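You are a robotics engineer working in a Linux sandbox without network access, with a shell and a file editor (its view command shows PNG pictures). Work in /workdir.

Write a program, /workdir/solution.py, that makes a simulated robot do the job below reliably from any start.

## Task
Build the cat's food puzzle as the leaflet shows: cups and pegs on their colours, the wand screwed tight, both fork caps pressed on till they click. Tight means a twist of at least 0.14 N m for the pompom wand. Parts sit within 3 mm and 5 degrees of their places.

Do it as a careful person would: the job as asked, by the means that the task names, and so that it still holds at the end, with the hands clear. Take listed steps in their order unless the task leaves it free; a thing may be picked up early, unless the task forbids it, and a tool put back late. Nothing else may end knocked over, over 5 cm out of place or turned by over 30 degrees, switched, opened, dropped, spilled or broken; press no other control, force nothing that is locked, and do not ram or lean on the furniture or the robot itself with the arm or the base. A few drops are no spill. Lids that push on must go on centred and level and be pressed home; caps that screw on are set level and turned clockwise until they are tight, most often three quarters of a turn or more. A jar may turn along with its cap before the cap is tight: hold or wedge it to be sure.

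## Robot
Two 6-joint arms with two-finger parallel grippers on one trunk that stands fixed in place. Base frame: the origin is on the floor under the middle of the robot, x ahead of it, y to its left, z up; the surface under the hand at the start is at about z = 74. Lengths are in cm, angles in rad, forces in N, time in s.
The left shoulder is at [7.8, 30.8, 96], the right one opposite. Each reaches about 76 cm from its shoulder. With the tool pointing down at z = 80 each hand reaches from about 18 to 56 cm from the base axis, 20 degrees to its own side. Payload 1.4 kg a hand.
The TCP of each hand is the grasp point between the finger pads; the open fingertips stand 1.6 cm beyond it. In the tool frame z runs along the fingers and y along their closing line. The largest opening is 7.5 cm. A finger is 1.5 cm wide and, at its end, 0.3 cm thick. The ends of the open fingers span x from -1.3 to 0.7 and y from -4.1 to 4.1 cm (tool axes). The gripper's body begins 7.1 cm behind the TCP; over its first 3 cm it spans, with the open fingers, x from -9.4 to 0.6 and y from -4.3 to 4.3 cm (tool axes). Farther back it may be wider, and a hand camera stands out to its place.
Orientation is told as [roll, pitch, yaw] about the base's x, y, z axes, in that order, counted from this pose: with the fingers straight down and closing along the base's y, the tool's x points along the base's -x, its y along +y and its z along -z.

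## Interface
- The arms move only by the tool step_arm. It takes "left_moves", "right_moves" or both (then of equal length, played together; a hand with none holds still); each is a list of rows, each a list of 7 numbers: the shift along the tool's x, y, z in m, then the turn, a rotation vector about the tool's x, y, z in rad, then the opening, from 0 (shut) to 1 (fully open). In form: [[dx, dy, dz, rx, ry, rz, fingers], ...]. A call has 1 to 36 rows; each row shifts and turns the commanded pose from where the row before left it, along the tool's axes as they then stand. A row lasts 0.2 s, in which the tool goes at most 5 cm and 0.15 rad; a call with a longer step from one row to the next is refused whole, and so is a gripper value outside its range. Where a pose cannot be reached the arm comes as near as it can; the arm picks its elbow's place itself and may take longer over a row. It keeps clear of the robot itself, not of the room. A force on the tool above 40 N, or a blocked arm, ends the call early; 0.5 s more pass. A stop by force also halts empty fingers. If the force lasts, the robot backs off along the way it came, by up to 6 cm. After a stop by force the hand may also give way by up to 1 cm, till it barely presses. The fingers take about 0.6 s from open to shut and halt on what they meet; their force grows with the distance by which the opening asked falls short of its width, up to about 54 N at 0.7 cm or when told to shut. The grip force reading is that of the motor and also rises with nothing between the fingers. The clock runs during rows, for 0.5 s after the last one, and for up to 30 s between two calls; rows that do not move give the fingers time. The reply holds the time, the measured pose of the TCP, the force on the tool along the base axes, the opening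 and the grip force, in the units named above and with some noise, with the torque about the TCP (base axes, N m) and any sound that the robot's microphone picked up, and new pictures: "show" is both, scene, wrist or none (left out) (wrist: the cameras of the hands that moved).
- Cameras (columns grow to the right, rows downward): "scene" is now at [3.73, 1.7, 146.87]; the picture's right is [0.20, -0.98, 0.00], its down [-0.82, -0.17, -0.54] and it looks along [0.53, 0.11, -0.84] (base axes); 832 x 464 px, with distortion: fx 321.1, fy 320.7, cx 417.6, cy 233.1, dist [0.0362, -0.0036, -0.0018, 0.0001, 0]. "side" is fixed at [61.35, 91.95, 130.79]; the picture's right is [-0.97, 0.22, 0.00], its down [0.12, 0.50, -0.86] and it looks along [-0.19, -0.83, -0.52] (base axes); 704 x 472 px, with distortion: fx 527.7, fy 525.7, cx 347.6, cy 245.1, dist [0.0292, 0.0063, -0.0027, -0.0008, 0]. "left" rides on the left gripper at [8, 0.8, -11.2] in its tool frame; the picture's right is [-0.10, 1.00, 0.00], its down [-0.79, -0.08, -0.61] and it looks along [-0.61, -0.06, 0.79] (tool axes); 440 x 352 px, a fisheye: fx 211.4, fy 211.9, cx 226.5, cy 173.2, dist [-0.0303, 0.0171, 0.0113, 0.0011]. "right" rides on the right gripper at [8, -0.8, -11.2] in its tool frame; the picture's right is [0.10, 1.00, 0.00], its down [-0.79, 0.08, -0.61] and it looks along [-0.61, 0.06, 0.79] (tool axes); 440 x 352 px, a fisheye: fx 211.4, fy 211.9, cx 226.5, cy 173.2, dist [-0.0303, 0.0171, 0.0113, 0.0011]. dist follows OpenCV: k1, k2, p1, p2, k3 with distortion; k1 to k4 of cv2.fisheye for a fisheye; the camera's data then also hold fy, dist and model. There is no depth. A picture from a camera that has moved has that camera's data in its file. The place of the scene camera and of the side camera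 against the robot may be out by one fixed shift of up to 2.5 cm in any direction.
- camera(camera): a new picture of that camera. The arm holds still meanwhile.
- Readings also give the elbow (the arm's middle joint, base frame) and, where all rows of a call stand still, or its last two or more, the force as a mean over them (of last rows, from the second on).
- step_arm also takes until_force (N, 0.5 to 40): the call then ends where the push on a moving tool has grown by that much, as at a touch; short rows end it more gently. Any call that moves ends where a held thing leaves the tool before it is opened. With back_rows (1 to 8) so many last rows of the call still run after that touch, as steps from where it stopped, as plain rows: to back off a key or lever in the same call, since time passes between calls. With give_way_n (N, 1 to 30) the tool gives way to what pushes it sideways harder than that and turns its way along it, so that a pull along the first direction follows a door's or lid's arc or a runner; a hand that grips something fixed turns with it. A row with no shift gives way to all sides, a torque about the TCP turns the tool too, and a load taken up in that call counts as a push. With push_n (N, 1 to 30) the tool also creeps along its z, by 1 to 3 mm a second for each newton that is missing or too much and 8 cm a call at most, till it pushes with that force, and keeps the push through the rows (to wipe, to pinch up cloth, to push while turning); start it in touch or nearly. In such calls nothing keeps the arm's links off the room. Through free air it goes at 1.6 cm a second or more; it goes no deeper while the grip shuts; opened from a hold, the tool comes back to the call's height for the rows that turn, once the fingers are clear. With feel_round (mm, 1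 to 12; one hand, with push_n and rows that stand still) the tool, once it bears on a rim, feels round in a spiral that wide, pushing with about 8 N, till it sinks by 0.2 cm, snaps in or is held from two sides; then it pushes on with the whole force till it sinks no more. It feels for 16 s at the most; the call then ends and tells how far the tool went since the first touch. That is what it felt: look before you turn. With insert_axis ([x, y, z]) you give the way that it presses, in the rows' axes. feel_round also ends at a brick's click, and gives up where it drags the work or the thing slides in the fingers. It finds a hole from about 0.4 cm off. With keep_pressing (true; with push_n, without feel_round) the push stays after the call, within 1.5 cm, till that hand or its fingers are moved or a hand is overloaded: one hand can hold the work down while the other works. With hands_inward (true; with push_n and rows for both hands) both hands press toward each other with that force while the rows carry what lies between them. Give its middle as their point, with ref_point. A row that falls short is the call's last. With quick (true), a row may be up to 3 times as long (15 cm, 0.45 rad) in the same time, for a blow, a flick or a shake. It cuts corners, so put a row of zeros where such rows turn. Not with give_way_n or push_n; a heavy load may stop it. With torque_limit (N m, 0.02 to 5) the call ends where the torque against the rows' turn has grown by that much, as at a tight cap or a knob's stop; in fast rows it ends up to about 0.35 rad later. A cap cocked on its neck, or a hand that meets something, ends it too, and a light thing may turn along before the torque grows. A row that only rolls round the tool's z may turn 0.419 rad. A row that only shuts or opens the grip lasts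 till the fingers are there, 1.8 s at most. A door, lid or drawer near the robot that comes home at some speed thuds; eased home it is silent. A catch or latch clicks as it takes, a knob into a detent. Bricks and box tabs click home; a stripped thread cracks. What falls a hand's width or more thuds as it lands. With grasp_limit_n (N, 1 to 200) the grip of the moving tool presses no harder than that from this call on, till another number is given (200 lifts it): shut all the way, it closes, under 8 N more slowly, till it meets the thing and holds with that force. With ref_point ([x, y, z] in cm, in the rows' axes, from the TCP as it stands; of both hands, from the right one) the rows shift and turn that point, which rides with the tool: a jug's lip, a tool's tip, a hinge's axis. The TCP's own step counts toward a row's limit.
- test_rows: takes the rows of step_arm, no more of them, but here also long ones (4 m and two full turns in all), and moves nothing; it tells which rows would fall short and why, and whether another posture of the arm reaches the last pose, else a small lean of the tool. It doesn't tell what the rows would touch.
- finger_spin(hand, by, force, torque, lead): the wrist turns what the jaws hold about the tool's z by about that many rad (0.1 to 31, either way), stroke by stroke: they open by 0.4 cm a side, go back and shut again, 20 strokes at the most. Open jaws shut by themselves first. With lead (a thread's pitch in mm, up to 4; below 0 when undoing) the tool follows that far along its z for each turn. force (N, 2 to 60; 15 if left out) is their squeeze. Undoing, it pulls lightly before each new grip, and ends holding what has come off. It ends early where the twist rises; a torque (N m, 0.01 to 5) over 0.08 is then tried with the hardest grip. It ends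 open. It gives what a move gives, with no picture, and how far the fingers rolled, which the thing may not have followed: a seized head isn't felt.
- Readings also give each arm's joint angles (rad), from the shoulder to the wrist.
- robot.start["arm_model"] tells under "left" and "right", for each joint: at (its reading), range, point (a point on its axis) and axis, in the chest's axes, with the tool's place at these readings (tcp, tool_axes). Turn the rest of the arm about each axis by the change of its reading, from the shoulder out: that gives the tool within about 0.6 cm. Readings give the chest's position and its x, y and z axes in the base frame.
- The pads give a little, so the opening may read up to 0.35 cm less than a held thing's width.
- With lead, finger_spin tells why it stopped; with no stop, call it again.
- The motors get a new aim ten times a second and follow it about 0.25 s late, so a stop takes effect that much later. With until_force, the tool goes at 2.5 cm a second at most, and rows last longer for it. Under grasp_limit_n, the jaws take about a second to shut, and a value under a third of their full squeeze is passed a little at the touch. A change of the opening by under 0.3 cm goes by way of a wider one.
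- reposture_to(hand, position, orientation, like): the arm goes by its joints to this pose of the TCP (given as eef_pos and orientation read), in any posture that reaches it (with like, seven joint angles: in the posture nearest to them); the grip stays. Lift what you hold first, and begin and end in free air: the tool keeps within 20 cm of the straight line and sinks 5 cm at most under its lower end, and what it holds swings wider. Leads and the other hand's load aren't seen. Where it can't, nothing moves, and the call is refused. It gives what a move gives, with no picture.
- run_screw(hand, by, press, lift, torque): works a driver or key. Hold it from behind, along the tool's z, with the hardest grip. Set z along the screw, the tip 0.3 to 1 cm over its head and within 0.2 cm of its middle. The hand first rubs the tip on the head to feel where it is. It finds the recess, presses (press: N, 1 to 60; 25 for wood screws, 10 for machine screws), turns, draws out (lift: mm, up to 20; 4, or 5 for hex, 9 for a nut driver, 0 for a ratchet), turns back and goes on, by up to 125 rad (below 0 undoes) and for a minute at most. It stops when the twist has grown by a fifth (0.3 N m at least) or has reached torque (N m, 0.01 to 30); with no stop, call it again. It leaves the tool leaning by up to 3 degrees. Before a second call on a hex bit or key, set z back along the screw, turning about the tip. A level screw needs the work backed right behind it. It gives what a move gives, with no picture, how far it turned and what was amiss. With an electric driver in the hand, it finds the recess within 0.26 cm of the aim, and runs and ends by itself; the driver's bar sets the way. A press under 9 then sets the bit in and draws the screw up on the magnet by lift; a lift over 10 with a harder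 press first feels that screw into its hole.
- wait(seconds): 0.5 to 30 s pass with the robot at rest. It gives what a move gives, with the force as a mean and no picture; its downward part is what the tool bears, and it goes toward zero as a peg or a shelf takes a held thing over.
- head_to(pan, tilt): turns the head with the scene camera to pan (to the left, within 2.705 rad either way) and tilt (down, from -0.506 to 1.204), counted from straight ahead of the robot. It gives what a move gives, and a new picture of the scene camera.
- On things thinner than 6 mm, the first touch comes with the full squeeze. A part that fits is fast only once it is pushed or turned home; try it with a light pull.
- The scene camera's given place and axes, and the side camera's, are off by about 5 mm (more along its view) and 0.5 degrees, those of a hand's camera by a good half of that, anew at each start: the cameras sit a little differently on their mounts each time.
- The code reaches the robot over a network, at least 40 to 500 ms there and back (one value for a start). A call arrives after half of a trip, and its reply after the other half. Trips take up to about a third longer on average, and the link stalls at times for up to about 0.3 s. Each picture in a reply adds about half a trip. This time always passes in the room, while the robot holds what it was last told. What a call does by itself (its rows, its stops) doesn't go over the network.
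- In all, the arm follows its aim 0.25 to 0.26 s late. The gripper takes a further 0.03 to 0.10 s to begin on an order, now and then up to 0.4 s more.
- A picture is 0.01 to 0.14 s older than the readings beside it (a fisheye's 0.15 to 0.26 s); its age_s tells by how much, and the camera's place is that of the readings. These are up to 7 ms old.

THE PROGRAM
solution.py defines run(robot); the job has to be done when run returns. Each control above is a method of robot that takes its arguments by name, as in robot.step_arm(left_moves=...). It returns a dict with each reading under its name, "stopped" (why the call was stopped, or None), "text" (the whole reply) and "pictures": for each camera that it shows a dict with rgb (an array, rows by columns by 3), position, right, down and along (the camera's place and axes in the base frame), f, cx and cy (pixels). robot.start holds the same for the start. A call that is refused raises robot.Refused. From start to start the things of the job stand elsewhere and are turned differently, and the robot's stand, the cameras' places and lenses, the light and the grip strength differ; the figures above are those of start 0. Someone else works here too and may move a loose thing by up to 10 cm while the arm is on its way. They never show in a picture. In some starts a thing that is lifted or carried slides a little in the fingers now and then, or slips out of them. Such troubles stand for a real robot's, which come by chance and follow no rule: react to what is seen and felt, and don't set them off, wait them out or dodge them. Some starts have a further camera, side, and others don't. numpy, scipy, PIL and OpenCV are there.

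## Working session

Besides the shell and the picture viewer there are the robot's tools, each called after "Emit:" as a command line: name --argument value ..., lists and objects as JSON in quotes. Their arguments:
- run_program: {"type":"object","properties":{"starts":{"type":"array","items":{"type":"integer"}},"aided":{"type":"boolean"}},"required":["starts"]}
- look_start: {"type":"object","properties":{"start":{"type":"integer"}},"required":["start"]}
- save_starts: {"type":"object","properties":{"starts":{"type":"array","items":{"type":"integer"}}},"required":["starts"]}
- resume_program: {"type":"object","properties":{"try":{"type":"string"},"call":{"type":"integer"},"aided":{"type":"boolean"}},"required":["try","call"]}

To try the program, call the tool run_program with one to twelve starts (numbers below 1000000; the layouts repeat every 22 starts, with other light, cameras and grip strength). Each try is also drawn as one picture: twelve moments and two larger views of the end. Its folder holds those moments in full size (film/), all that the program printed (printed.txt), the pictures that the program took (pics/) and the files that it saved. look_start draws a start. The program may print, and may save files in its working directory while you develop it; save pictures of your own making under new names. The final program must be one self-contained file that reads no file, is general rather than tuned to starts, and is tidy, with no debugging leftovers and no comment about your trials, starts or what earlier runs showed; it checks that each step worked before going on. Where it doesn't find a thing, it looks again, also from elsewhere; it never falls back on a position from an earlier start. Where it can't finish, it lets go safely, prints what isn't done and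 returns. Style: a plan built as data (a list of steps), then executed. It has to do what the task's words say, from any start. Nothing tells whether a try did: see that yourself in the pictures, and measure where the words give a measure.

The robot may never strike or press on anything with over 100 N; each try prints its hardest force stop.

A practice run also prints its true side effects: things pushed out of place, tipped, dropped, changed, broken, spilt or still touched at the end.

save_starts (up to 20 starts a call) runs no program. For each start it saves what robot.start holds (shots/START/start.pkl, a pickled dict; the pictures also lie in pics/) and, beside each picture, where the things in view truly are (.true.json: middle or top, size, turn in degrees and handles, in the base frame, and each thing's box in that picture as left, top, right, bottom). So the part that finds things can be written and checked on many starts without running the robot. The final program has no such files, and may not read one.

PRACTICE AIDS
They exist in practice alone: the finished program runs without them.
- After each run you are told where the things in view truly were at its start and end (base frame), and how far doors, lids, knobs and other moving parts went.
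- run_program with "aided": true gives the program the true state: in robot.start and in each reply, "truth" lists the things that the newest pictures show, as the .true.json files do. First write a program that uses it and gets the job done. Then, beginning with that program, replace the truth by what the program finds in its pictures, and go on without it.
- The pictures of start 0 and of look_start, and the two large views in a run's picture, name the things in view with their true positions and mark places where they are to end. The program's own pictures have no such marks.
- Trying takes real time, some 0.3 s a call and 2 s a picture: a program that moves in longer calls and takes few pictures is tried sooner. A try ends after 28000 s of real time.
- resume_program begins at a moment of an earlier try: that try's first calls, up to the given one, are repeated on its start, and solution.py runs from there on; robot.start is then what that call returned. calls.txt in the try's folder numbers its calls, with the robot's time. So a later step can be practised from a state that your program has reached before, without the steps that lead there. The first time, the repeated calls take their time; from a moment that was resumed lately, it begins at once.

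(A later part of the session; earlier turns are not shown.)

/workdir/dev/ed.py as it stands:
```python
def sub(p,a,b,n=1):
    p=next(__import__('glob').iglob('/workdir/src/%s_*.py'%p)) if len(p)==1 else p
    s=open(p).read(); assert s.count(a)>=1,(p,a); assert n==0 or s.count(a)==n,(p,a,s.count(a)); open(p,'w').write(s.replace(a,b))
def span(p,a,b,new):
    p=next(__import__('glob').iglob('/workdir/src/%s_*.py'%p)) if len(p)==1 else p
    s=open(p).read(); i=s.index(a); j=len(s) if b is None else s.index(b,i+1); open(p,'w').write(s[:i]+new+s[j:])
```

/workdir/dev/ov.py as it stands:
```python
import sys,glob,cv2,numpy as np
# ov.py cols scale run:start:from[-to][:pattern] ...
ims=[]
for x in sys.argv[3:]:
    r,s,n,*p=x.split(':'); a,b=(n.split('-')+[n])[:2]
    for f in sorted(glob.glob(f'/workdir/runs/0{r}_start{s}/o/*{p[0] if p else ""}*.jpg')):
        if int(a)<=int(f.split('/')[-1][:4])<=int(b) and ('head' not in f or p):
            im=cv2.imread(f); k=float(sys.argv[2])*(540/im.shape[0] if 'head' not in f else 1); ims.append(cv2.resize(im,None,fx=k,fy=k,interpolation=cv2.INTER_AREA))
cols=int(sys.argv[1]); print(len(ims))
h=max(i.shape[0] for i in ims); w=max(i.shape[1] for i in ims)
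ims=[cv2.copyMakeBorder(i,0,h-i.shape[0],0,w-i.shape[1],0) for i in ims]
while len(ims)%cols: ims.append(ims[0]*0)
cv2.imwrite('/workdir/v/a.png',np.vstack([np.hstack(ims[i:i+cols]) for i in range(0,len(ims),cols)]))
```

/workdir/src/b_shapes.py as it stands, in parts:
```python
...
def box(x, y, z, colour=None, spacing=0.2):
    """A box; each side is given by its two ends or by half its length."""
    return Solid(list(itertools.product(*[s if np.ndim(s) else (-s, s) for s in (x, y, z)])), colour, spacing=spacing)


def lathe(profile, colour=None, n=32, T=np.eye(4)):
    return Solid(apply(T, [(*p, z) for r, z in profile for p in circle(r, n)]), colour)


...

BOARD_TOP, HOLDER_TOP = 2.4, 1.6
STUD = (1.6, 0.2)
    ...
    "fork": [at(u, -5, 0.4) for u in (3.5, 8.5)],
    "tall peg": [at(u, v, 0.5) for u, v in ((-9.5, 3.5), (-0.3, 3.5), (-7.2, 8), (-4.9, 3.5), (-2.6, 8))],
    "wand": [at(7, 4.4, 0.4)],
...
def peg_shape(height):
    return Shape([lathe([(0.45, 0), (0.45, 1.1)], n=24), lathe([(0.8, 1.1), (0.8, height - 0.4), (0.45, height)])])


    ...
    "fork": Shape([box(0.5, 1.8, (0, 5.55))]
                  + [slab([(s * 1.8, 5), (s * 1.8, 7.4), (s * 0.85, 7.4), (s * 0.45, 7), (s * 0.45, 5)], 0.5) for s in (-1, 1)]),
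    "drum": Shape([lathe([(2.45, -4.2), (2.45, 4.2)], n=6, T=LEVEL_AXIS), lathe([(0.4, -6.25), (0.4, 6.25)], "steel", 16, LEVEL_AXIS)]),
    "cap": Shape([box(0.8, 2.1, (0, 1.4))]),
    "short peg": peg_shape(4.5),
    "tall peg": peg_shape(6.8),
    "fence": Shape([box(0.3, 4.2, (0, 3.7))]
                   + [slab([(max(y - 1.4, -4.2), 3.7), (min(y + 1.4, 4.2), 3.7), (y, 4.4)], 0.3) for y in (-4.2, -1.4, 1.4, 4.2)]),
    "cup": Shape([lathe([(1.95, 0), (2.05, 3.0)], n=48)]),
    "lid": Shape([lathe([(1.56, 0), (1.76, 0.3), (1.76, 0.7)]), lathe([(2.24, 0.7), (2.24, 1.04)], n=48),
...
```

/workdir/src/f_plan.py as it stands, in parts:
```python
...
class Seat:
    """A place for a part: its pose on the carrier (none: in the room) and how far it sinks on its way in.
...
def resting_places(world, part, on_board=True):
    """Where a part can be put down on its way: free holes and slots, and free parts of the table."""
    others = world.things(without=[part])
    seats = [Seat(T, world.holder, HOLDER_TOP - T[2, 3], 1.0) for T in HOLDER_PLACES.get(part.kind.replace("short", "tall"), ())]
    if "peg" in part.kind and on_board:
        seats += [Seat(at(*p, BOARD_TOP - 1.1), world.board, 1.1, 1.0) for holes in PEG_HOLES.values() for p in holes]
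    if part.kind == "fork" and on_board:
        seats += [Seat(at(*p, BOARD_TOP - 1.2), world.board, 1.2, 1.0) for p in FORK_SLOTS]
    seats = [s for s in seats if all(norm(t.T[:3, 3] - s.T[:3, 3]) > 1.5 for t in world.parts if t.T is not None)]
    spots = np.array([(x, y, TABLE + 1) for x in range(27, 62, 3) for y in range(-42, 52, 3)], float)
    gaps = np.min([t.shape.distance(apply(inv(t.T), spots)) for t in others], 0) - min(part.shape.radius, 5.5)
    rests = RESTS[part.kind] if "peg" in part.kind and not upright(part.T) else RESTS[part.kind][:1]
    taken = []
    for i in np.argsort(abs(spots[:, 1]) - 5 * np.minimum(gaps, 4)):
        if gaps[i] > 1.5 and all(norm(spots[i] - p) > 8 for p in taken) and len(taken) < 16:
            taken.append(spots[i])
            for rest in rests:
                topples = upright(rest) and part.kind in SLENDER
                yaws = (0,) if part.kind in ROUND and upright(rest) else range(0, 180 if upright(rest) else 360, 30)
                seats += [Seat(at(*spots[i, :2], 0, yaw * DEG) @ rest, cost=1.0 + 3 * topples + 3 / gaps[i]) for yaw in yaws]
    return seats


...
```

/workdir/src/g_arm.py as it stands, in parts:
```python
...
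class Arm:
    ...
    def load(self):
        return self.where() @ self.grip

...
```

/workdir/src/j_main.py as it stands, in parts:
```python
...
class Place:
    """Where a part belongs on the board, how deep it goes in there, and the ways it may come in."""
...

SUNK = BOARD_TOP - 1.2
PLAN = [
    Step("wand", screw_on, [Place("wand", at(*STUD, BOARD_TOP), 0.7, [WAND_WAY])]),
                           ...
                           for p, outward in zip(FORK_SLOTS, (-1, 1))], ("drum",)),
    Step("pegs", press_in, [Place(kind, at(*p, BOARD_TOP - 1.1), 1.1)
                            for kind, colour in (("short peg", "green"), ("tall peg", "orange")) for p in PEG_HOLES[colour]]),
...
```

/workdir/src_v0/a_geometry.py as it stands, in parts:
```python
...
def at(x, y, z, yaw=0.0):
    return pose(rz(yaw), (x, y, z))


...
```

View /workdir/v/a.png

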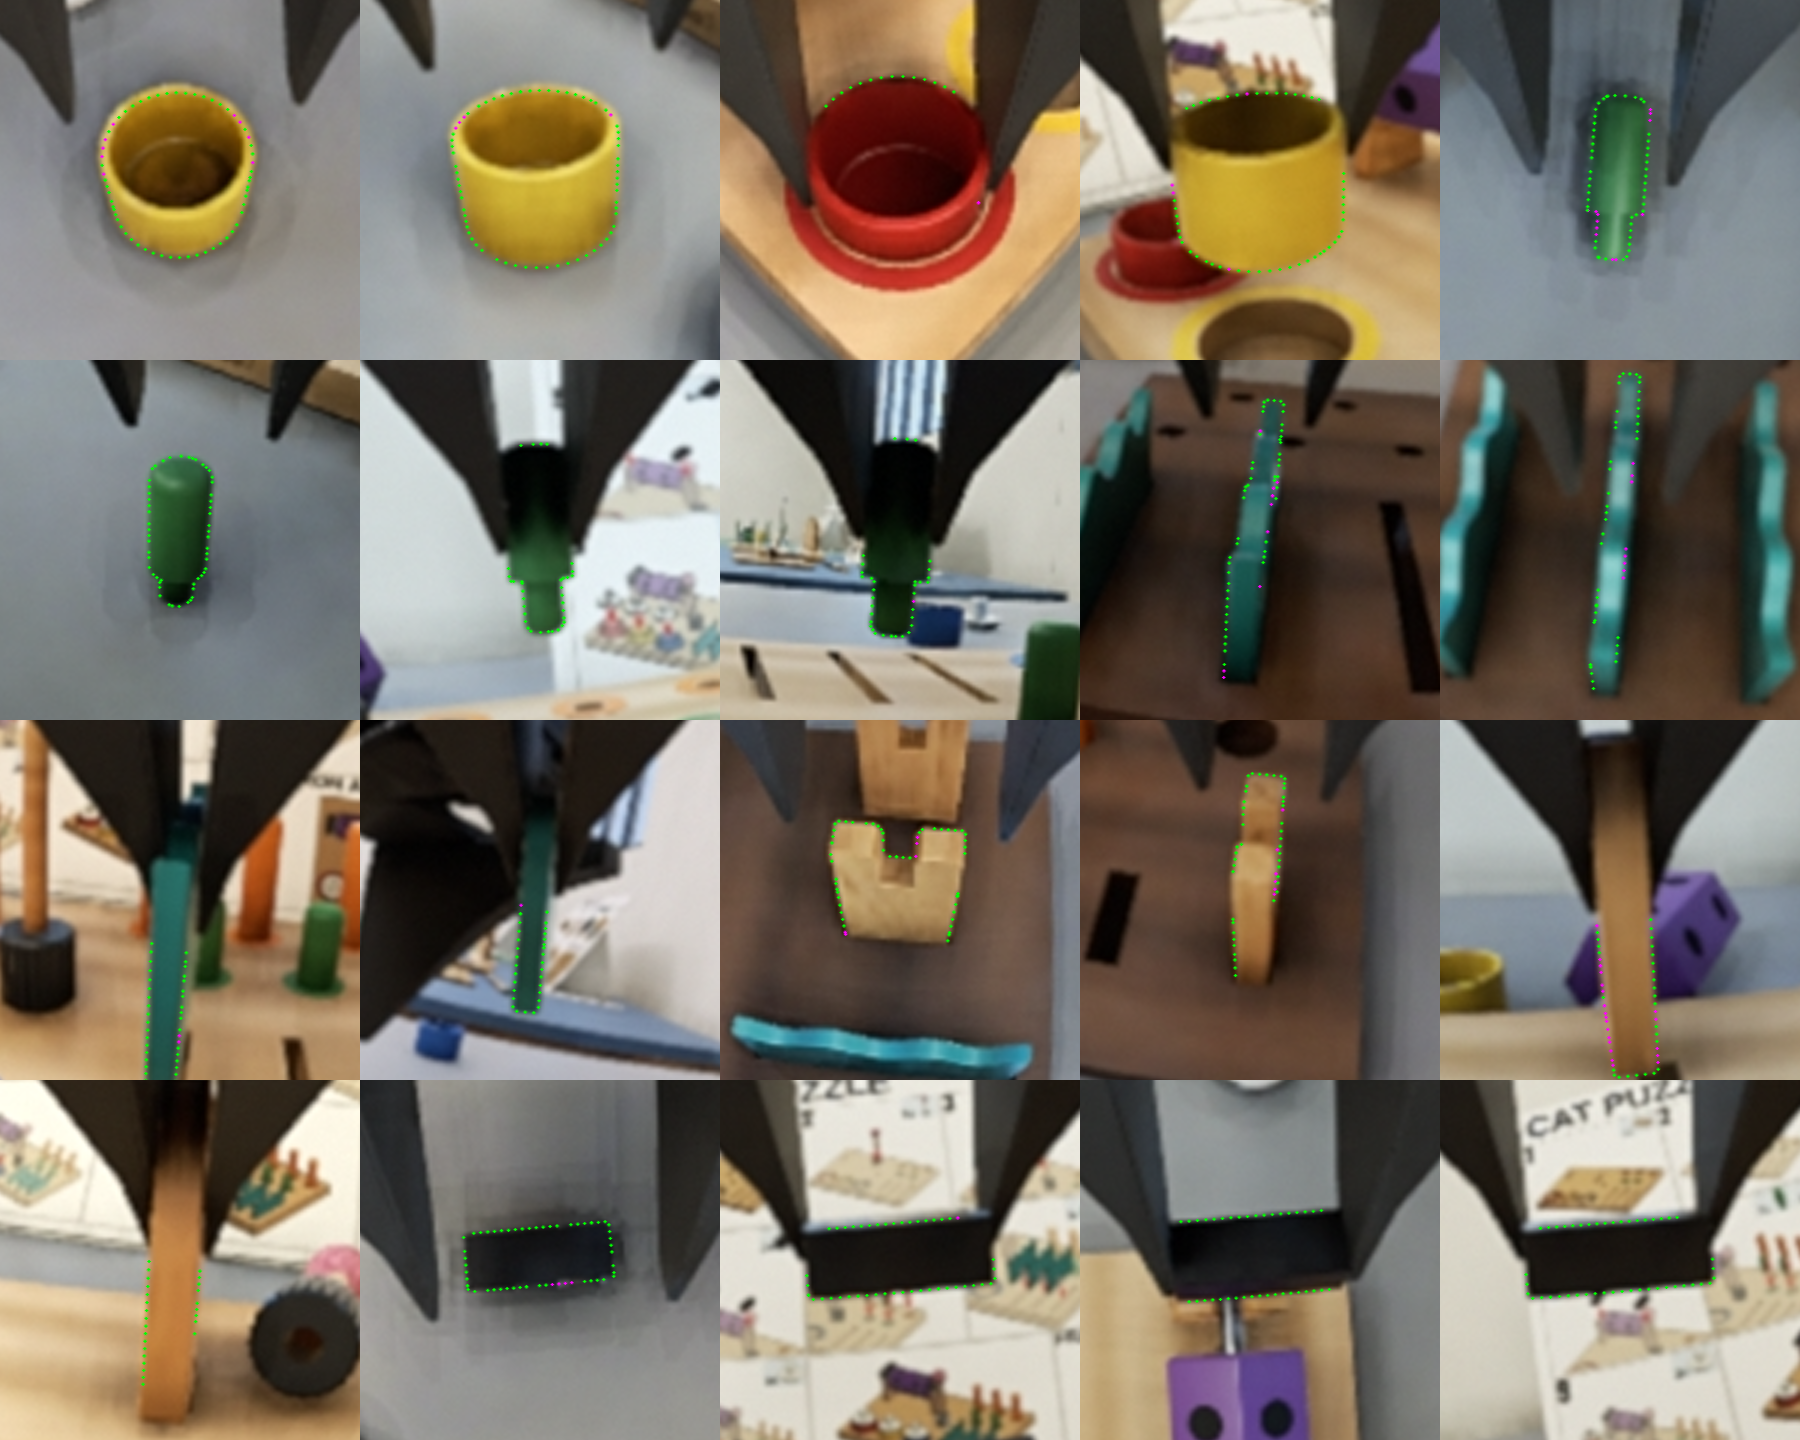

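```bash
cd /workdir; cat > /tmp/e.py <<'E'
exec(open('/workdir/dev/ed.py').read())
sub('b','[lathe([(0.45, 0), (0.45, 1.1)], n=24), lathe([(0.8, 1.1), (0.8, height - 0.4), (0.45, height)])]','[lathe([(0.37, 0), (0.46, 0.15), (0.46, 1.25)], n=24), lathe([(0.78, 1.25), (0.78, height - 0.26), (0.54, height)])]')
sub('b','peg_shape(6.8)','peg_shape(6.7)')
sub('b','box(0.8, 2.1, (0, 1.4))','box(0.78, 2.08, (0, 1.5))')
sub('b','(s * 0.85, 7.4), (s * 0.45, 7), (s * 0.45, 5)','(s * 0.67, 7.4), (s * 0.48, 7), (s * 0.48, 5)')
sub('b','lathe([(1.95, 0), (2.05, 3.0)], n=48)','lathe([(1.82, 0), (2.02, 0.2), (2.05, 2.92), (1.98, 3.0)], n=48)')
sub('j','Place(kind, at(*p, BOARD_TOP - 1.1), 1.1)','Place(kind, at(*p, SUNK), 1.2)')
sub('f','Seat(at(*p, BOARD_TOP - 1.1), world.board, 1.1, 1.0)','Seat(at(*p, SUNK), world.board, 1.2, 1.0)')
sub('f','Seat(at(*p, BOARD_TOP - 1.2), world.board, 1.2, 1.0)','Seat(at(*p, SUNK), world.board, 1.2, 1.0)')
sub('j','SUNK = BOARD_TOP - 1.2\n','')
sub('b','BOARD_TOP, HOLDER_TOP = 2.4, 1.6','BOARD_TOP, SUNK, HOLDER_TOP = 2.4, 1.2, 1.6')
sub('b','at(u, v, 0.5) for u, v','at(u, v, 0.4) for u, v')
E
python3 /tmp/e.py; ./lg 25 8 1408 1460 'look good'; python3 dev/ov.py 4 0.8 25:8:1408-1462:cup 25:12:743-765:cup
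```

```text
1408 = still_there True 0.34 n41
1408 = next_carry yellow cup at (39.3 14.5 74.0 y-6 l0) left g5 t30 w4.1 -> board(-6.2 -6.6 1.2 y0 l0) (4s cpu; total cpu 252 wall 3413)
1408 pick cup
1409 = spot 0.66 moved [0.0 0.0 0.0]d [-3.3 8.7 0.0]mm
1411 = reach_down miss [0.2 0.1 -0.1]d [-0.8 -0.0 1.3]mm
1413 mv lag [-0.96 -0.86 0.15] F [-0.5 -0.6 0.3] Tq [0.01 -0.02 -0.02] w 3.96 25.6 
1414 picked lag [0.41 -0.69 1.57] F [0.3 0.5 -1.8] Tq [-0.03 -0.02 0.02] w 3.96 25.8 
1414 press_in 
1415 = look_at_load 23/50 moved [0.8 1.0 0.0]d [-0.3 0.9 0.3]mm
1422 = hover miss [0.0 0.1 -0.1]d [-0.4 0.3 0.2]mm
1424 bore lag [-6.09 1.26 -8.6 ] F [-1.4 1.7 11.7] Tq [-0.05 0.07 -0.03] w 3.96 25.3 
1425 = look_at_load 15/51 moved [0.3 0.4 -0.0]d [-0.7 0.3 -1.5]mm
1425 = off_seat high 13.7 aside 3.4 lean 0.4
1428 = look_at_load 25/49 moved [-0.3 -0.4 0.0]d [0.7 -0.3 1.6]mm
1430 = hover miss [-0.0 0.0 -0.0]d [-0.3 -0.1 -0.0]mm
1431 ~ step_arm the left tool went since the first touch: [0.02 -0.04 -0.05]
1431 mv lag [-0.06 0.03 -6. ] F [-1.2 1.4 11.5] Tq [-0.1 0.05 -0.02] w 3.96 25.5 
1432 = look_at_load 23/53 moved [0.4 1.0 -0.0]d [-1.0 0.4 -2.1]mm
1432 = off_seat high 13.2 aside 5.0 lean 3.4
1436 = look_at_load 25/50 moved [-0.2 -0.7 -0.0]d [1.0 -0.4 2.0]mm
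1442 = hover miss [-0.2 0.1 0.0]d [-0.5 -0.3 -0.3]mm
1443 ~ step_arm the left tool went since the first touch: [0.12 0.05 -0.01]
1443 mv lag [-0.06 0.02 -6.01] F [-4.0 1.3 10.3] Tq [0.08 -0.06 0.01] w 3.96 25.4 
1444 = look_at_load 16/52 moved [-0.3 0.1 -0.0]d [-0.6 -0.3 -1.6]mm
1444 = off_seat high 14.1 aside 2.8 lean 3.1
1448 = look_at_load 29/50 moved [0.3 -0.0 0.0]d [0.6 0.2 1.8]mm
1455 = hover miss [0.0 0.0 -0.1]d [0.2 0.1 0.4]mm
1456 ~ step_arm the left tool went since the first touch: [-0.29 0.04 -0.1]
1456 mv lag [-0.04 0.01 -6. ] F [1.1 -0.3 6.7] Tq [-0.23 -0.08 0.03] w 3.96 26.2 
1457 = look_at_load 39/53 moved [0.0 0.4 -0.0]d [-0.8 0.2 -2.3]mm
1457 = off_seat high 12.8 aside 2.2 lean 5.1
1459 recover !!!! Trouble: the cup does not go into its place
16
```

View /workdir/v/a.png

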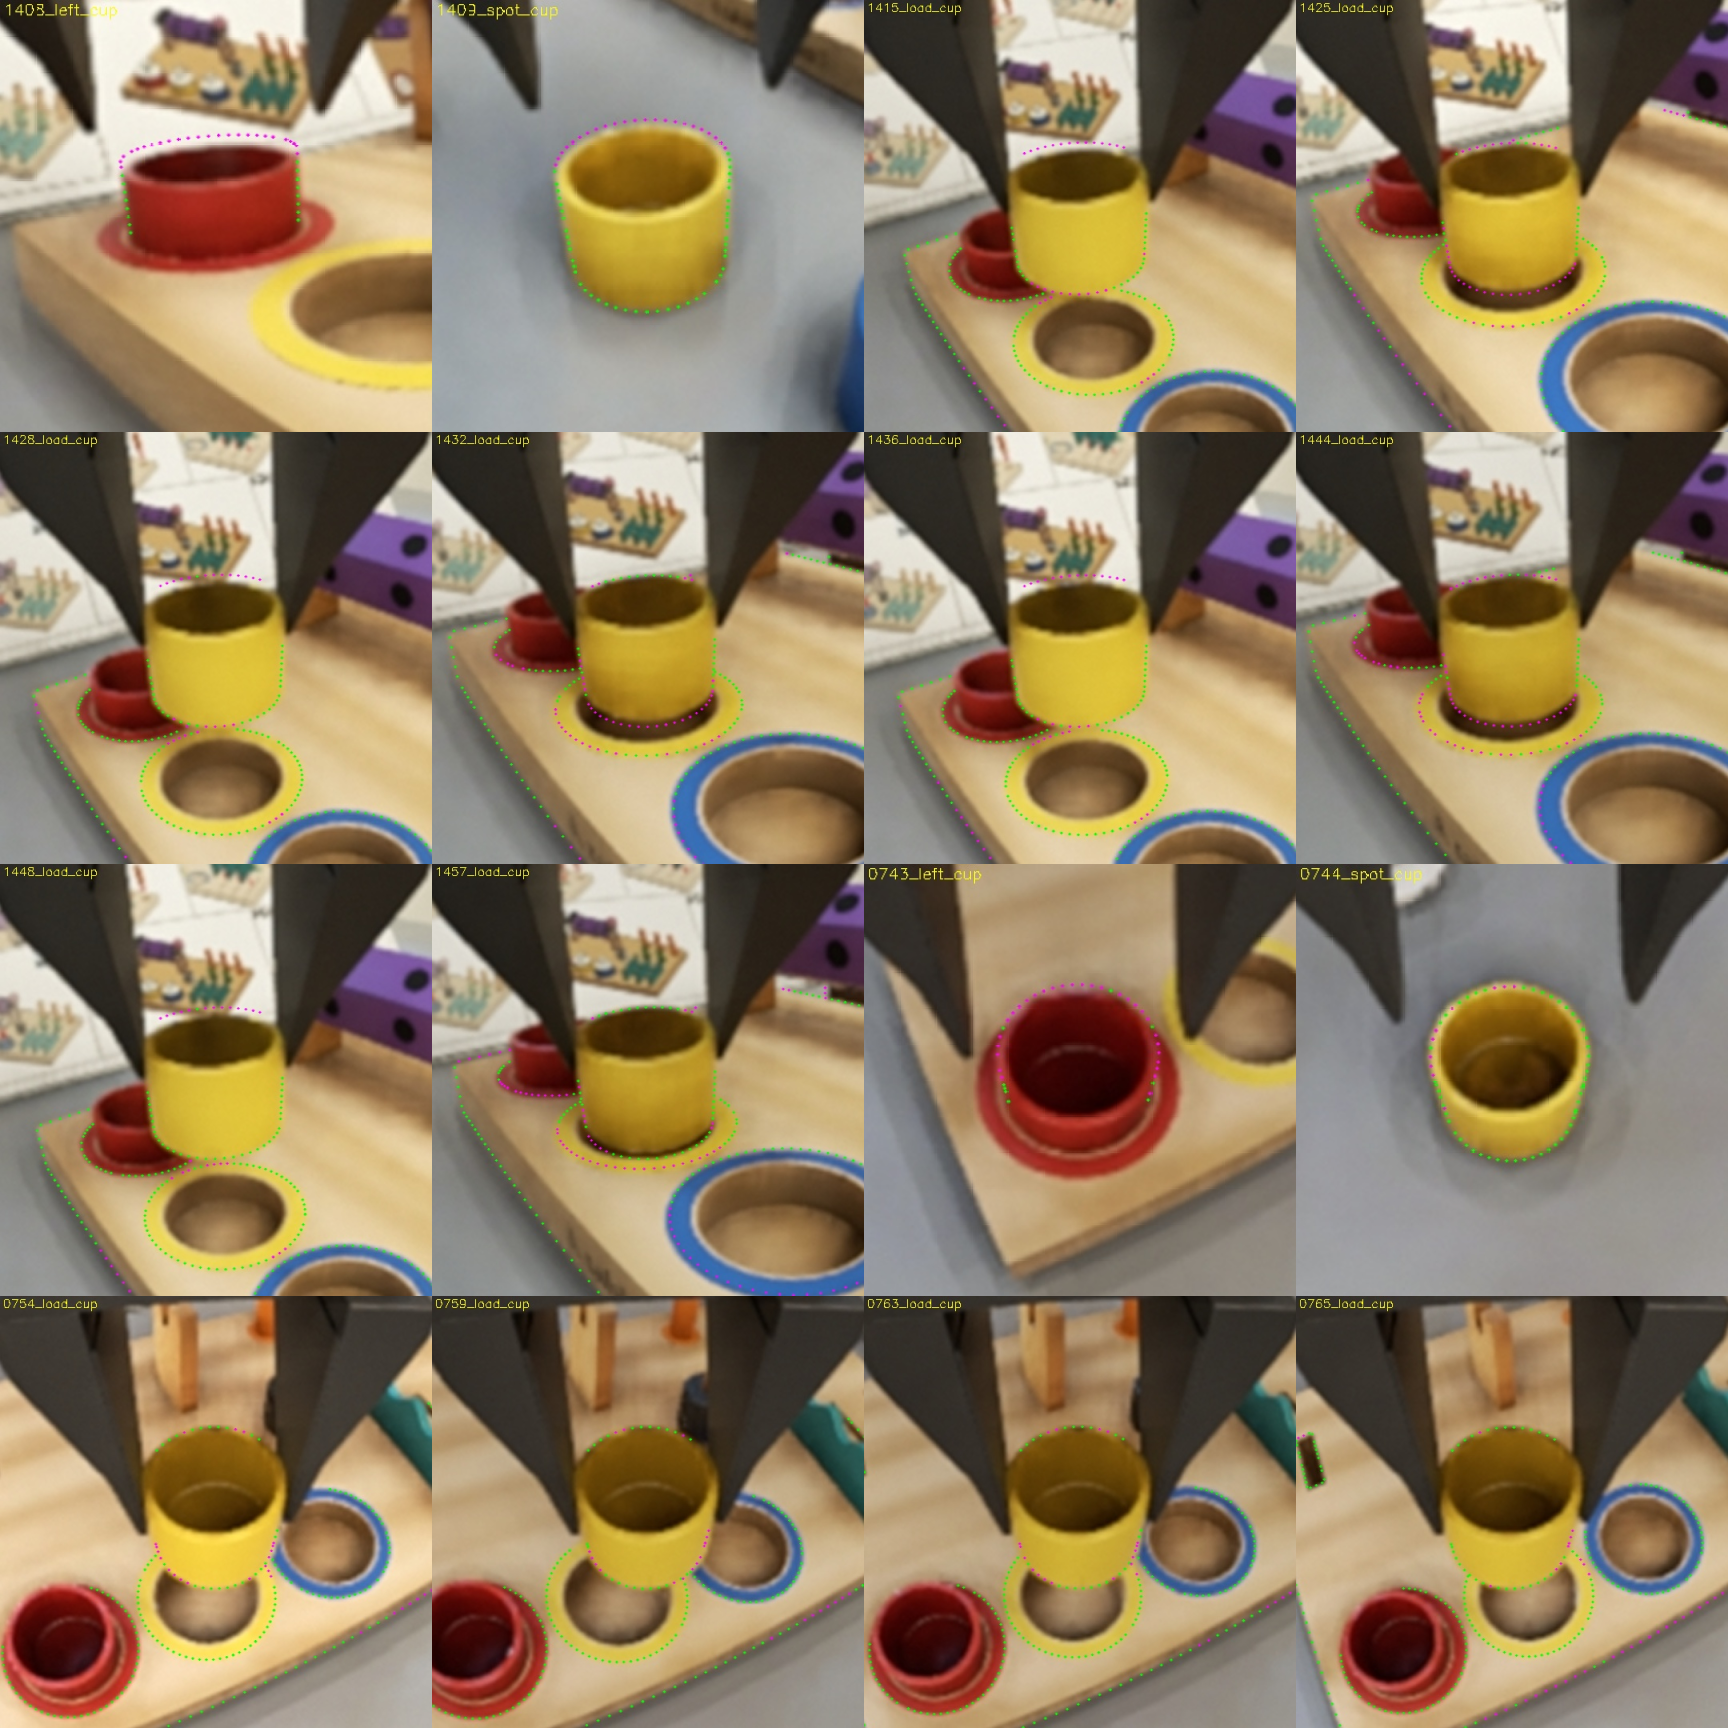

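```bash
cd /workdir; ls shots; python3 - <<'E'
import json,glob,collections
j=json.load(open('/workdir/shots/5/pics/000_scene.true.json')); print(json.dumps(j)[:900])
for d in sorted(glob.glob('/workdir/shots/*'),key=lambda d:int(d.split('/')[-1])):
    S={}
    for f in glob.glob(d+'/pics/*.true.json'):
        j=json.load(open(f)); 
        for t in (j if isinstance(j,list) else j.get('things',j)):
            S[t['name']]=t.get('size')
    print(d.split('/')[-1],sorted(set((k.split()[-1] if not k[-1].isdigit() else k.split()[-2],tuple(v)) for k,v in S.items() if v)))
E
```

```text
0
1
10
11
12
13
14
15
16
17
18
19
2
20
21
22
23
24
25
3
4
5
6
7
8
9
{"time_s": 0.0, "things": [{"name": "puzzle board", "centre": [54.2, 19.3, 75.6], "size": [32.0, 21.0, 3.3], "yaw": -88.0, "tilt": 0, "foot_top_z": [74.0, 77.3], "box": [332, 166, 469, 249]}, {"name": "treat cup", "centre": [40.7, 41.0, 75.5], "size": [4.2, 4.2, 3.0], "yaw": -61.0, "tilt": 0, "foot_top_z": [74.0, 77.0], "box": [288, 215, 303, 226]}, {"name": "cup lid", "centre": [67.9, 58.1, 75.5], "size": [4.5, 4.5, 3.0], "yaw": 109.0, "tilt": 0, "foot_top_z": [74.0, 77.0], "box": [275, 130, 292, 144]}, {"name": "treat cup", "centre": [49.4, 40.5, 75.5], "size": [4.2, 4.2, 3.0], "yaw": 116.0, "tilt": 0, "foot_top_z": [74.0, 77.0]}, {"name": "cup lid", "centre": [39.4, 64.0, 75.5], "size": [4.5, 4.5, 3.0], "yaw": 149.0, "tilt": 0, "foot_top_z": [74.0, 77.0], "box": [201, 204, 221, 220]}, {"name": "treat cup", "centre": [34.0, 12.3, 75.5], "size": [4.2, 4.2, 3.0], "yaw": -48.0, "tilt": 0,
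0 [('board', (32.0, 21.0, 3.3)), ('cup', (4.2, 4.2, 3.0)), ('fence', (0.6, 8.4, 4.4)), ('fork', (1.0, 3.6, 7.4)), ('lid', (4.5, 4.5, 3.0)), ('peg', (1.6, 1.6, 4.5)), ('peg', (1.6, 1.6, 6.8))]
1 [('board', (32.0, 21.0, 3.3)), ('cup', (4.2, 4.2, 3.0)), ('fence', (0.6, 8.4, 4.4)), ('fork', (1.0, 3.6, 7.4)), ('lid', (4.5, 4.5, 3.0)), ('peg', (1.6, 1.6, 4.5)), ('peg', (1.6, 1.6, 6.8))]
2 [('board', (32.0, 21.0, 3.3)), ('cup', (4.2, 4.2, 3.0)), ('fence', (0.6, 8.4, 4.4)), ('fork', (1.0, 3.6, 7.4)), ('lid', (4.5, 4.5, 3.0)), ('peg', (1.6, 1.6, 4.5)), ('peg', (1.6, 1.6, 6.8))]
3 [('board', (32.0, 21.0, 3.3)), ('cup', (4.2, 4.2, 3.0)), ('fence', (0.6, 8.4, 4.4)), ('fork', (1.0, 3.6, 7.4)), ('lid', (4.5, 4.5, 3.0)), ('peg', (1.6, 1.6, 4.5)), ('peg', (1.6, 1.6, 6.8))]
4 [('board', (32.0, 21.0, 3.3)), ('cup', (4.2, 4.2, 3.0)), ('fence', (0.6, 8.4, 4.4)), ('fork', (1.0, 3.6, 7.4)), ('lid', (4.5, 4.5, 3.0)), ('peg', (1.6, 1.6, 4.5)), ('peg', (1.6, 1.6, 6.8))]
5 [('board', (32.0, 21.0, 3.3)), ('cup', (4.2, 4.2, 3.0)), ('fence', (0.6, 8.4, 4.4)), ('fork', (1.0, 3.6, 7.4)), ('lid', (4.5, 4.5, 3.0)), ('peg', (1.6, 1.6, 4.5)), ('peg', (1.6, 1.6, 6.8))]
6 [('board', (32.0, 21.0, 3.3)), ('cup', (4.2, 4.2, 3.0)), ('fence', (0.6, 8.4, 4.4)), ('fork', (1.0, 3.6, 7.4)), ('lid', (4.5, 4.5, 3.0)), ('peg', (1.6, 1.6, 4.5)), ('peg', (1.6, 1.6, 6.8))]
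7 [('board', (32.0, 21.0, 3.3)), ('cup', (4.2, 4.2, 3.0)), ('fence', (0.6, 8.4, 4.4)), ('fork', (1.0, 3.6, 7.4)), ('lid', (4.5, 4.5, 3.0)), ('peg', (1.6, 1.6, 4.5)), ('peg', (1.6, 1.6, 6.8))]
8 [('board', (32.0, 21.0, 3.3)), ('cup', (4.2, 4.2, 3.0)), ('fence', (0.6, 8.4, 4.4)), ('fork', (1.0, 3.6, 7.4)), ('lid', (4.5, 4.5, 3.0)), ('peg', (1.6, 1.6, 4.5)), ('peg', (1.6, 1.6, 6.8))]
9 [('board', (32.0, 21.0, 3.3)), ('cup', (4.2, 4.2, 3.0)), ('fence', (0.6, 8.4, 4.4)), ('fork', (1.0, 3.6, 7.4)), ('lid', (4.5, 4.5, 3.0)), ('peg', (1.6, 1.6, 4.5)), ('peg', (1.6, 1.6, 6.8))]
10 [('board', (32.0, 21.0, 3.3)), ('cup', (4.2, 4.2, 3.0)), ('fence', (0.6, 8.4, 4.4)), ('fork', (1.0, 3.6, 7.4)), ('lid', (4.5, 4.5, 3.0)), ('peg', (1.6, 1.6, 4.5)), ('peg', (1.6, 1.6, 6.8))]
11 [('board', (32.0, 21.0, 3.3)), ('cup', (4.2, 4.2, 3.0)), ('fence', (0.6, 8.4, 4.4)), ('fork', (1.0, 3.6, 7.4)), ('lid', (4.5, 4.5, 3.0)), ('peg', (1.6, 1.6, 4.5)), ('peg', (1.6, 1.6, 6.8))]
12 [('board', (32.0, 21.0, 3.3)), ('cup', (4.2, 4.2, 3.0)), ('fence', (0.6, 8.4, 4.4)), ('fork', (1.0, 3.6, 7.4)), ('lid', (4.5, 4.5, 3.0)), ('peg', (1.6, 1.6, 4.5)), ('peg', (1.6, 1.6, 6.8))]
13 [('board', (32.0, 21.0, 3.3)), ('cup', (4.2, 4.2, 3.0)), ('fence', (0.6, 8.4, 4.4)), ('fork', (1.0, 3.6, 7.4)), ('lid', (4.5, 4.5, 3.0)), ('peg', (1.6, 1.6, 4.5)), ('peg', (1.6, 1.6, 6.8))]
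14 [('board', (32.0, 21.0, 3.3)), ('cup', (4.2, 4.2, 3.0)), ('fence', (0.6, 8.4, 4.4)), ('fork', (1.0, 3.6, 7.4)), ('lid', (4.5, 4.5, 3.0)), ('peg', (1.6, 1.6, 4.5)), ('peg', (1.6, 1.6, 6.8))]
15 [('board', (32.0, 21.0, 3.3)), ('cup', (4.2, 4.2, 3.0)), ('fence', (0.6, 8.4, 4.4)), ('fork', (1.0, 3.6, 7.4)), ('lid', (4.5, 4.5, 3.0)), ('peg', (1.6, 1.6, 4.5)), ('peg', (1.6, 1.6, 6.8))]
16 [('board', (32.0, 21.0, 3.3)), ('cup', (4.2, 4.2, 3.0)), ('fence', (0.6, 8.4, 4.4)), ('fork', (1.0, 3.6, 7.4)), ('lid', (4.5, 4.5, 3.0)), ('peg', (1.6, 1.6, 4.5)), ('peg', (1.6, 1.6, 6.8))]
17 [('board', (32.0, 21.0, 3.3)), ('cup', (4.2, 4.2, 3.0)), ('fence', (0.6, 8.4, 4.4)), ('fork', (1.0, 3.6, 7.4)), ('lid', (4.5, 4.5, 3.0)), ('peg', (1.6, 1.6, 4.5)), ('peg', (1.6, 1.6, 6.8))]
18 [('board', (32.0, 21.0, 3.3)), ('cup', (4.2, 4.2, 3.0)), ('fence', (0.6, 8.4, 4.4)), ('fork', (1.0, 3.6, 7.4)), ('lid', (4.5, 4.5, 3.0)), ('peg', (1.6, 1.6, 4.5)), ('peg', (1.6, 1.6, 6.8))]
19 [('board', (32.0, 21.0, 3.3)), ('cup', (4.2, 4.2, 3.0)), ('fence', (0.6, 8.4, 4.4)), ('fork', (1.0, 3.6, 7.4)), ('lid', (4.5, 4.5, 3.0)), ('peg', (1.6, 1.6, 4.5)), ('peg', (1.6, 1.6, 6.8))]
20 [('board', (32.0, 21.0, 3.3)), ('cup', (4.2, 4.2, 3.0)), ('fence', (0.6, 8.4, 4.4)), ('fork', (1.0, 3.6, 7.4)), ('lid', (4.5, 4.5, 3.0)), ('peg', (1.6, 1.6, 4.5)), ('peg', (1.6, 1.6, 6.8))]
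21 [('board', (32.0, 21.0, 3.3)), ('cup', (4.2, 4.2, 3.0)), ('fence', (0.6, 8.4, 4.4)), ('fork', (1.0, 3.6, 7.4)), ('lid', (4.5, 4.5, 3.0)), ('peg', (1.6, 1.6, 4.5)), ('peg', (1.6, 1.6, 6.8))]
22 [('board', (32.0, 21.0, 3.3)), ('cup', (4.2, 4.2, 3.0)), ('fence', (0.6, 8.4, 4.4)), ('fork', (1.0, 3.6, 7.4)), ('lid', (4.5, 4.5, 3.0)), ('peg', (1.6, 1.6, 4.5)), ('peg', (1.6, 1.6, 6.8))]
23 [('board', (32.0, 21.0, 3.3)), ('cup', (4.2, 4.2, 3.0)), ('fence', (0.6, 8.4, 4.4)), ('fork', (1.0, 3.6, 7.4)), ('lid', (4.5, 4.5, 3.0)), ('peg', (1.6, 1.6, 4.5)), ('peg', (1.6, 1.6, 6.8))]
24 [('board', (32.0, 21.0, 3.3)), ('cup', (4.2, 4.2, 3.0)), ('fence', (0.6, 8.4, 4.4)), ('fork', (1.0, 3.6, 7.4)), ('lid', (4.5, 4.5, 3.0)), ('peg', (1.6, 1.6, 4.5)), ('peg', (1.6, 1.6, 6.8))]
25 [('board', (32.0, 21.0, 3.3)), ('cup', (4.2, 4.2, 3.0)), ('fence', (0.6, 8.4, 4.4)), ('fork', (1.0, 3.6, 7.4)), ('lid', (4.5, 4.5, 3.0)), ('peg', (1.6, 1.6, 4.5)), ('peg', (1.6, 1.6, 6.8))]
```

```bash
cd /workdir; for s in 0 1 6 8 12; do awk -v s=$s '/= hover/{t=$2+0} /first touch/{n=$1;d=$2-t; x=$0; sub(/.*touch: /,"",x)} /off_seat/&&n{printf "%s@%s %ds %s h%s | ",s,n,d,x,$6; n=0}' runs/025_start$s/say.txt | cut -c1-900; echo; done; python3 dev/ov.py 6 0.55 25:0:170-215:fork 25:6:443-512:fence 25:12:501-545:fence
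```

```text
0@196 17s [0.21, 0.29, -0.5] stops so far: 1, the hardest at 40 N h5.6 | 0@210 5s [0.48, 0.3, -0.59] stops so far: 1, the hardest at 40 N stopped in row 3 (right hand): it sank and bears again, or is held from two sides; the commanded pose is now the measured one h3.7 | 0@218 18s [0.26, 0.05, -0.1] stops so far: 1, the hardest at 40 N h4.0 | 0@371 18s [0.0, -0.04, -0.01] stops so far: 1, the hardest at 40 N h-0.0 | 0@477 17s [-0.02, -0.02, -0.25] stops so far: 1, the hardest at 40 N h11.7 | 0@487 18s [-0.11, 0.06, -0.02] stops so far: 1, the hardest at 40 N h0.5 | 0@518 3s [-0.11, 0.05, -0.98] stops so far: 1, the hardest at 40 N stopped in row 3 (left hand): it sank and bears again, or is held from two sides; the commanded pose is now the measured one h-0.2 | 

1@242 9s [0.03, -0.23, -1.37] stopped in row 3 (right hand): it sank and bears again, or is held from two sides; the commanded pose is now the measured one h-2.8 | 1@1177 18s [-0.04, 0.0, -0.01] h0.6 | 1@1256 18s [-0.02, 0.02, -0.08] h11.3 | 1@1265 18s [0.04, 0.09, 0.03] h12.1 | 1@1277 13s [-0.21, 0.15, -1.15] stopped in row 3 (left hand): it sank and bears again, or is held from two sides; the commanded pose is now the measured one h0.8 | 1@1307 17s [-0.02, 0.02, -0.06] h30.6 | 1@1329 3s [0.09, 0.03, -1.13] stopped in row 3 (left hand): it sank and bears again, or is held from two sides; the commanded pose is now the measured one h1.3 | 1@1400 18s [-0.03, -0.03, -0.01] h-0.8 | 

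6@164 14s [-0.06, -0.19, -1.4] stopped in row 3 (right hand): it sank and bears again, or is held from two sides; the commanded pose is now the measured one h-0.3 | 6@220 8s [0.04, -0.13, -1.42] stopped in row 3 (left hand): it sank and bears again, or is held from two sides; the commanded pose is now the measured one h-1.5 | 6@231 19s [-0.34, 0.08, -0.38] h-1.5 | 6@465 8s [0.03, -0.4, -1.29] stopped in row 3 (right hand): it sank and bears again, or is held from two sides; the commanded pose is now the measured one h4.0 | 6@475 7s [0.02, -0.46, -1.26] stopped in row 3 (right hand): it sank and bears again, or is held from two sides; the commanded pose is now the measured one h4.7 | 6@484 7s [-0.05, -0.16, -1.36] stopped in row 3 (right hand): it sank and bears again, or is held from two sides; the commanded pose is now the measured one h0.4 | 6@509 6s [-0.01, 0.16, -0.63] stopped in row

8@1201 19s [-0.02, -0.03, 0.0] h-0.4 | 8@1237 18s [-0.23, -0.17, -0.14] h-2.3 | 8@1431 18s [0.02, -0.04, -0.05] h13.2 | 8@1443 17s [0.12, 0.05, -0.01] h14.1 | 8@1456 17s [-0.29, 0.04, -0.1] h12.8 | 8@1482 17s [-0.01, 0.0, -0.06] h10.1 | 8@1491 17s [0.07, 0.05, -0.04] h14.7 | 8@1501 17s [-0.39, 0.2, -0.28] h11.5 | 8@1530 17s [0.0, 0.01, -0.1] h12.3 | 8@1538 18s [-0.02, 0.09, -0.1] h11.5 | 8@1548 18s [-0.2, 0.21, -0.15] h11.2 | 8@1569 18s [0.01, 0.04, -0.06] h11.4 | 8@1579 17s [-0.26, 0.16, -0.13] h11.6 | 8@1590 18s [-0.27, 0.13, -0.12] h11.6 | 8@1616 18s [-0.01, -0.02, -0.04] h12.2 | 8@1629 17s [0.08, 0.03, -0.03] h12.4 | 8@1639 18s [-0.32, -0.14, -0.01] h13.3 | 8@1664 17s [0.03, -0.04, -0.05] h12.2 | 8@1672 18s [-0.01, -0.05, -0.02] h12.2 | 8@1680 18s [-0.15, -0.1, -0.05] h12.1 | 

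12@189 18s [-0.03, -0.02, -0.03] h12.3 | 12@198 17s [0.16, 0.28, -0.06] h11.9 | 12@227 17s [0.03, 0.01, -0.08] h12.3 | 12@235 5s [-0.03, 0.18, -1.28] stopped in row 3 (left hand): it sank and bears again, or is held from two sides; the commanded pose is now the measured one h10.7 | 12@262 18s [0.05, -0.02, -0.07] h11.6 | 12@326 12s [-0.2, -0.11, -1.33] stopped in row 3 (left hand): it sank and bears again, or is held from two sides; the commanded pose is now the measured one h-1.8 | 12@392 10s [-0.17, -0.19, -1.21] stopped in row 3 (right hand): it sank and bears again, or is held from two sides; the commanded pose is now the measured one h-2.1 | 12@452 18s [0.02, -0.03, 0.0] h-0.6 | 12@538 18s [-0.04, 0.0, 0.22] h10.9 | 12@551 18s [0.04, 0.12, 0.01] h8.2 | 12@566 18s [0.4, 0.01, -0.32] h5.2 | 12@605 17s [-0.07, -0.01, -0.1] h18.3 | 12@619 4s [-0.26, 0.01, -1.09] stopped in row 3 (right 

34
```

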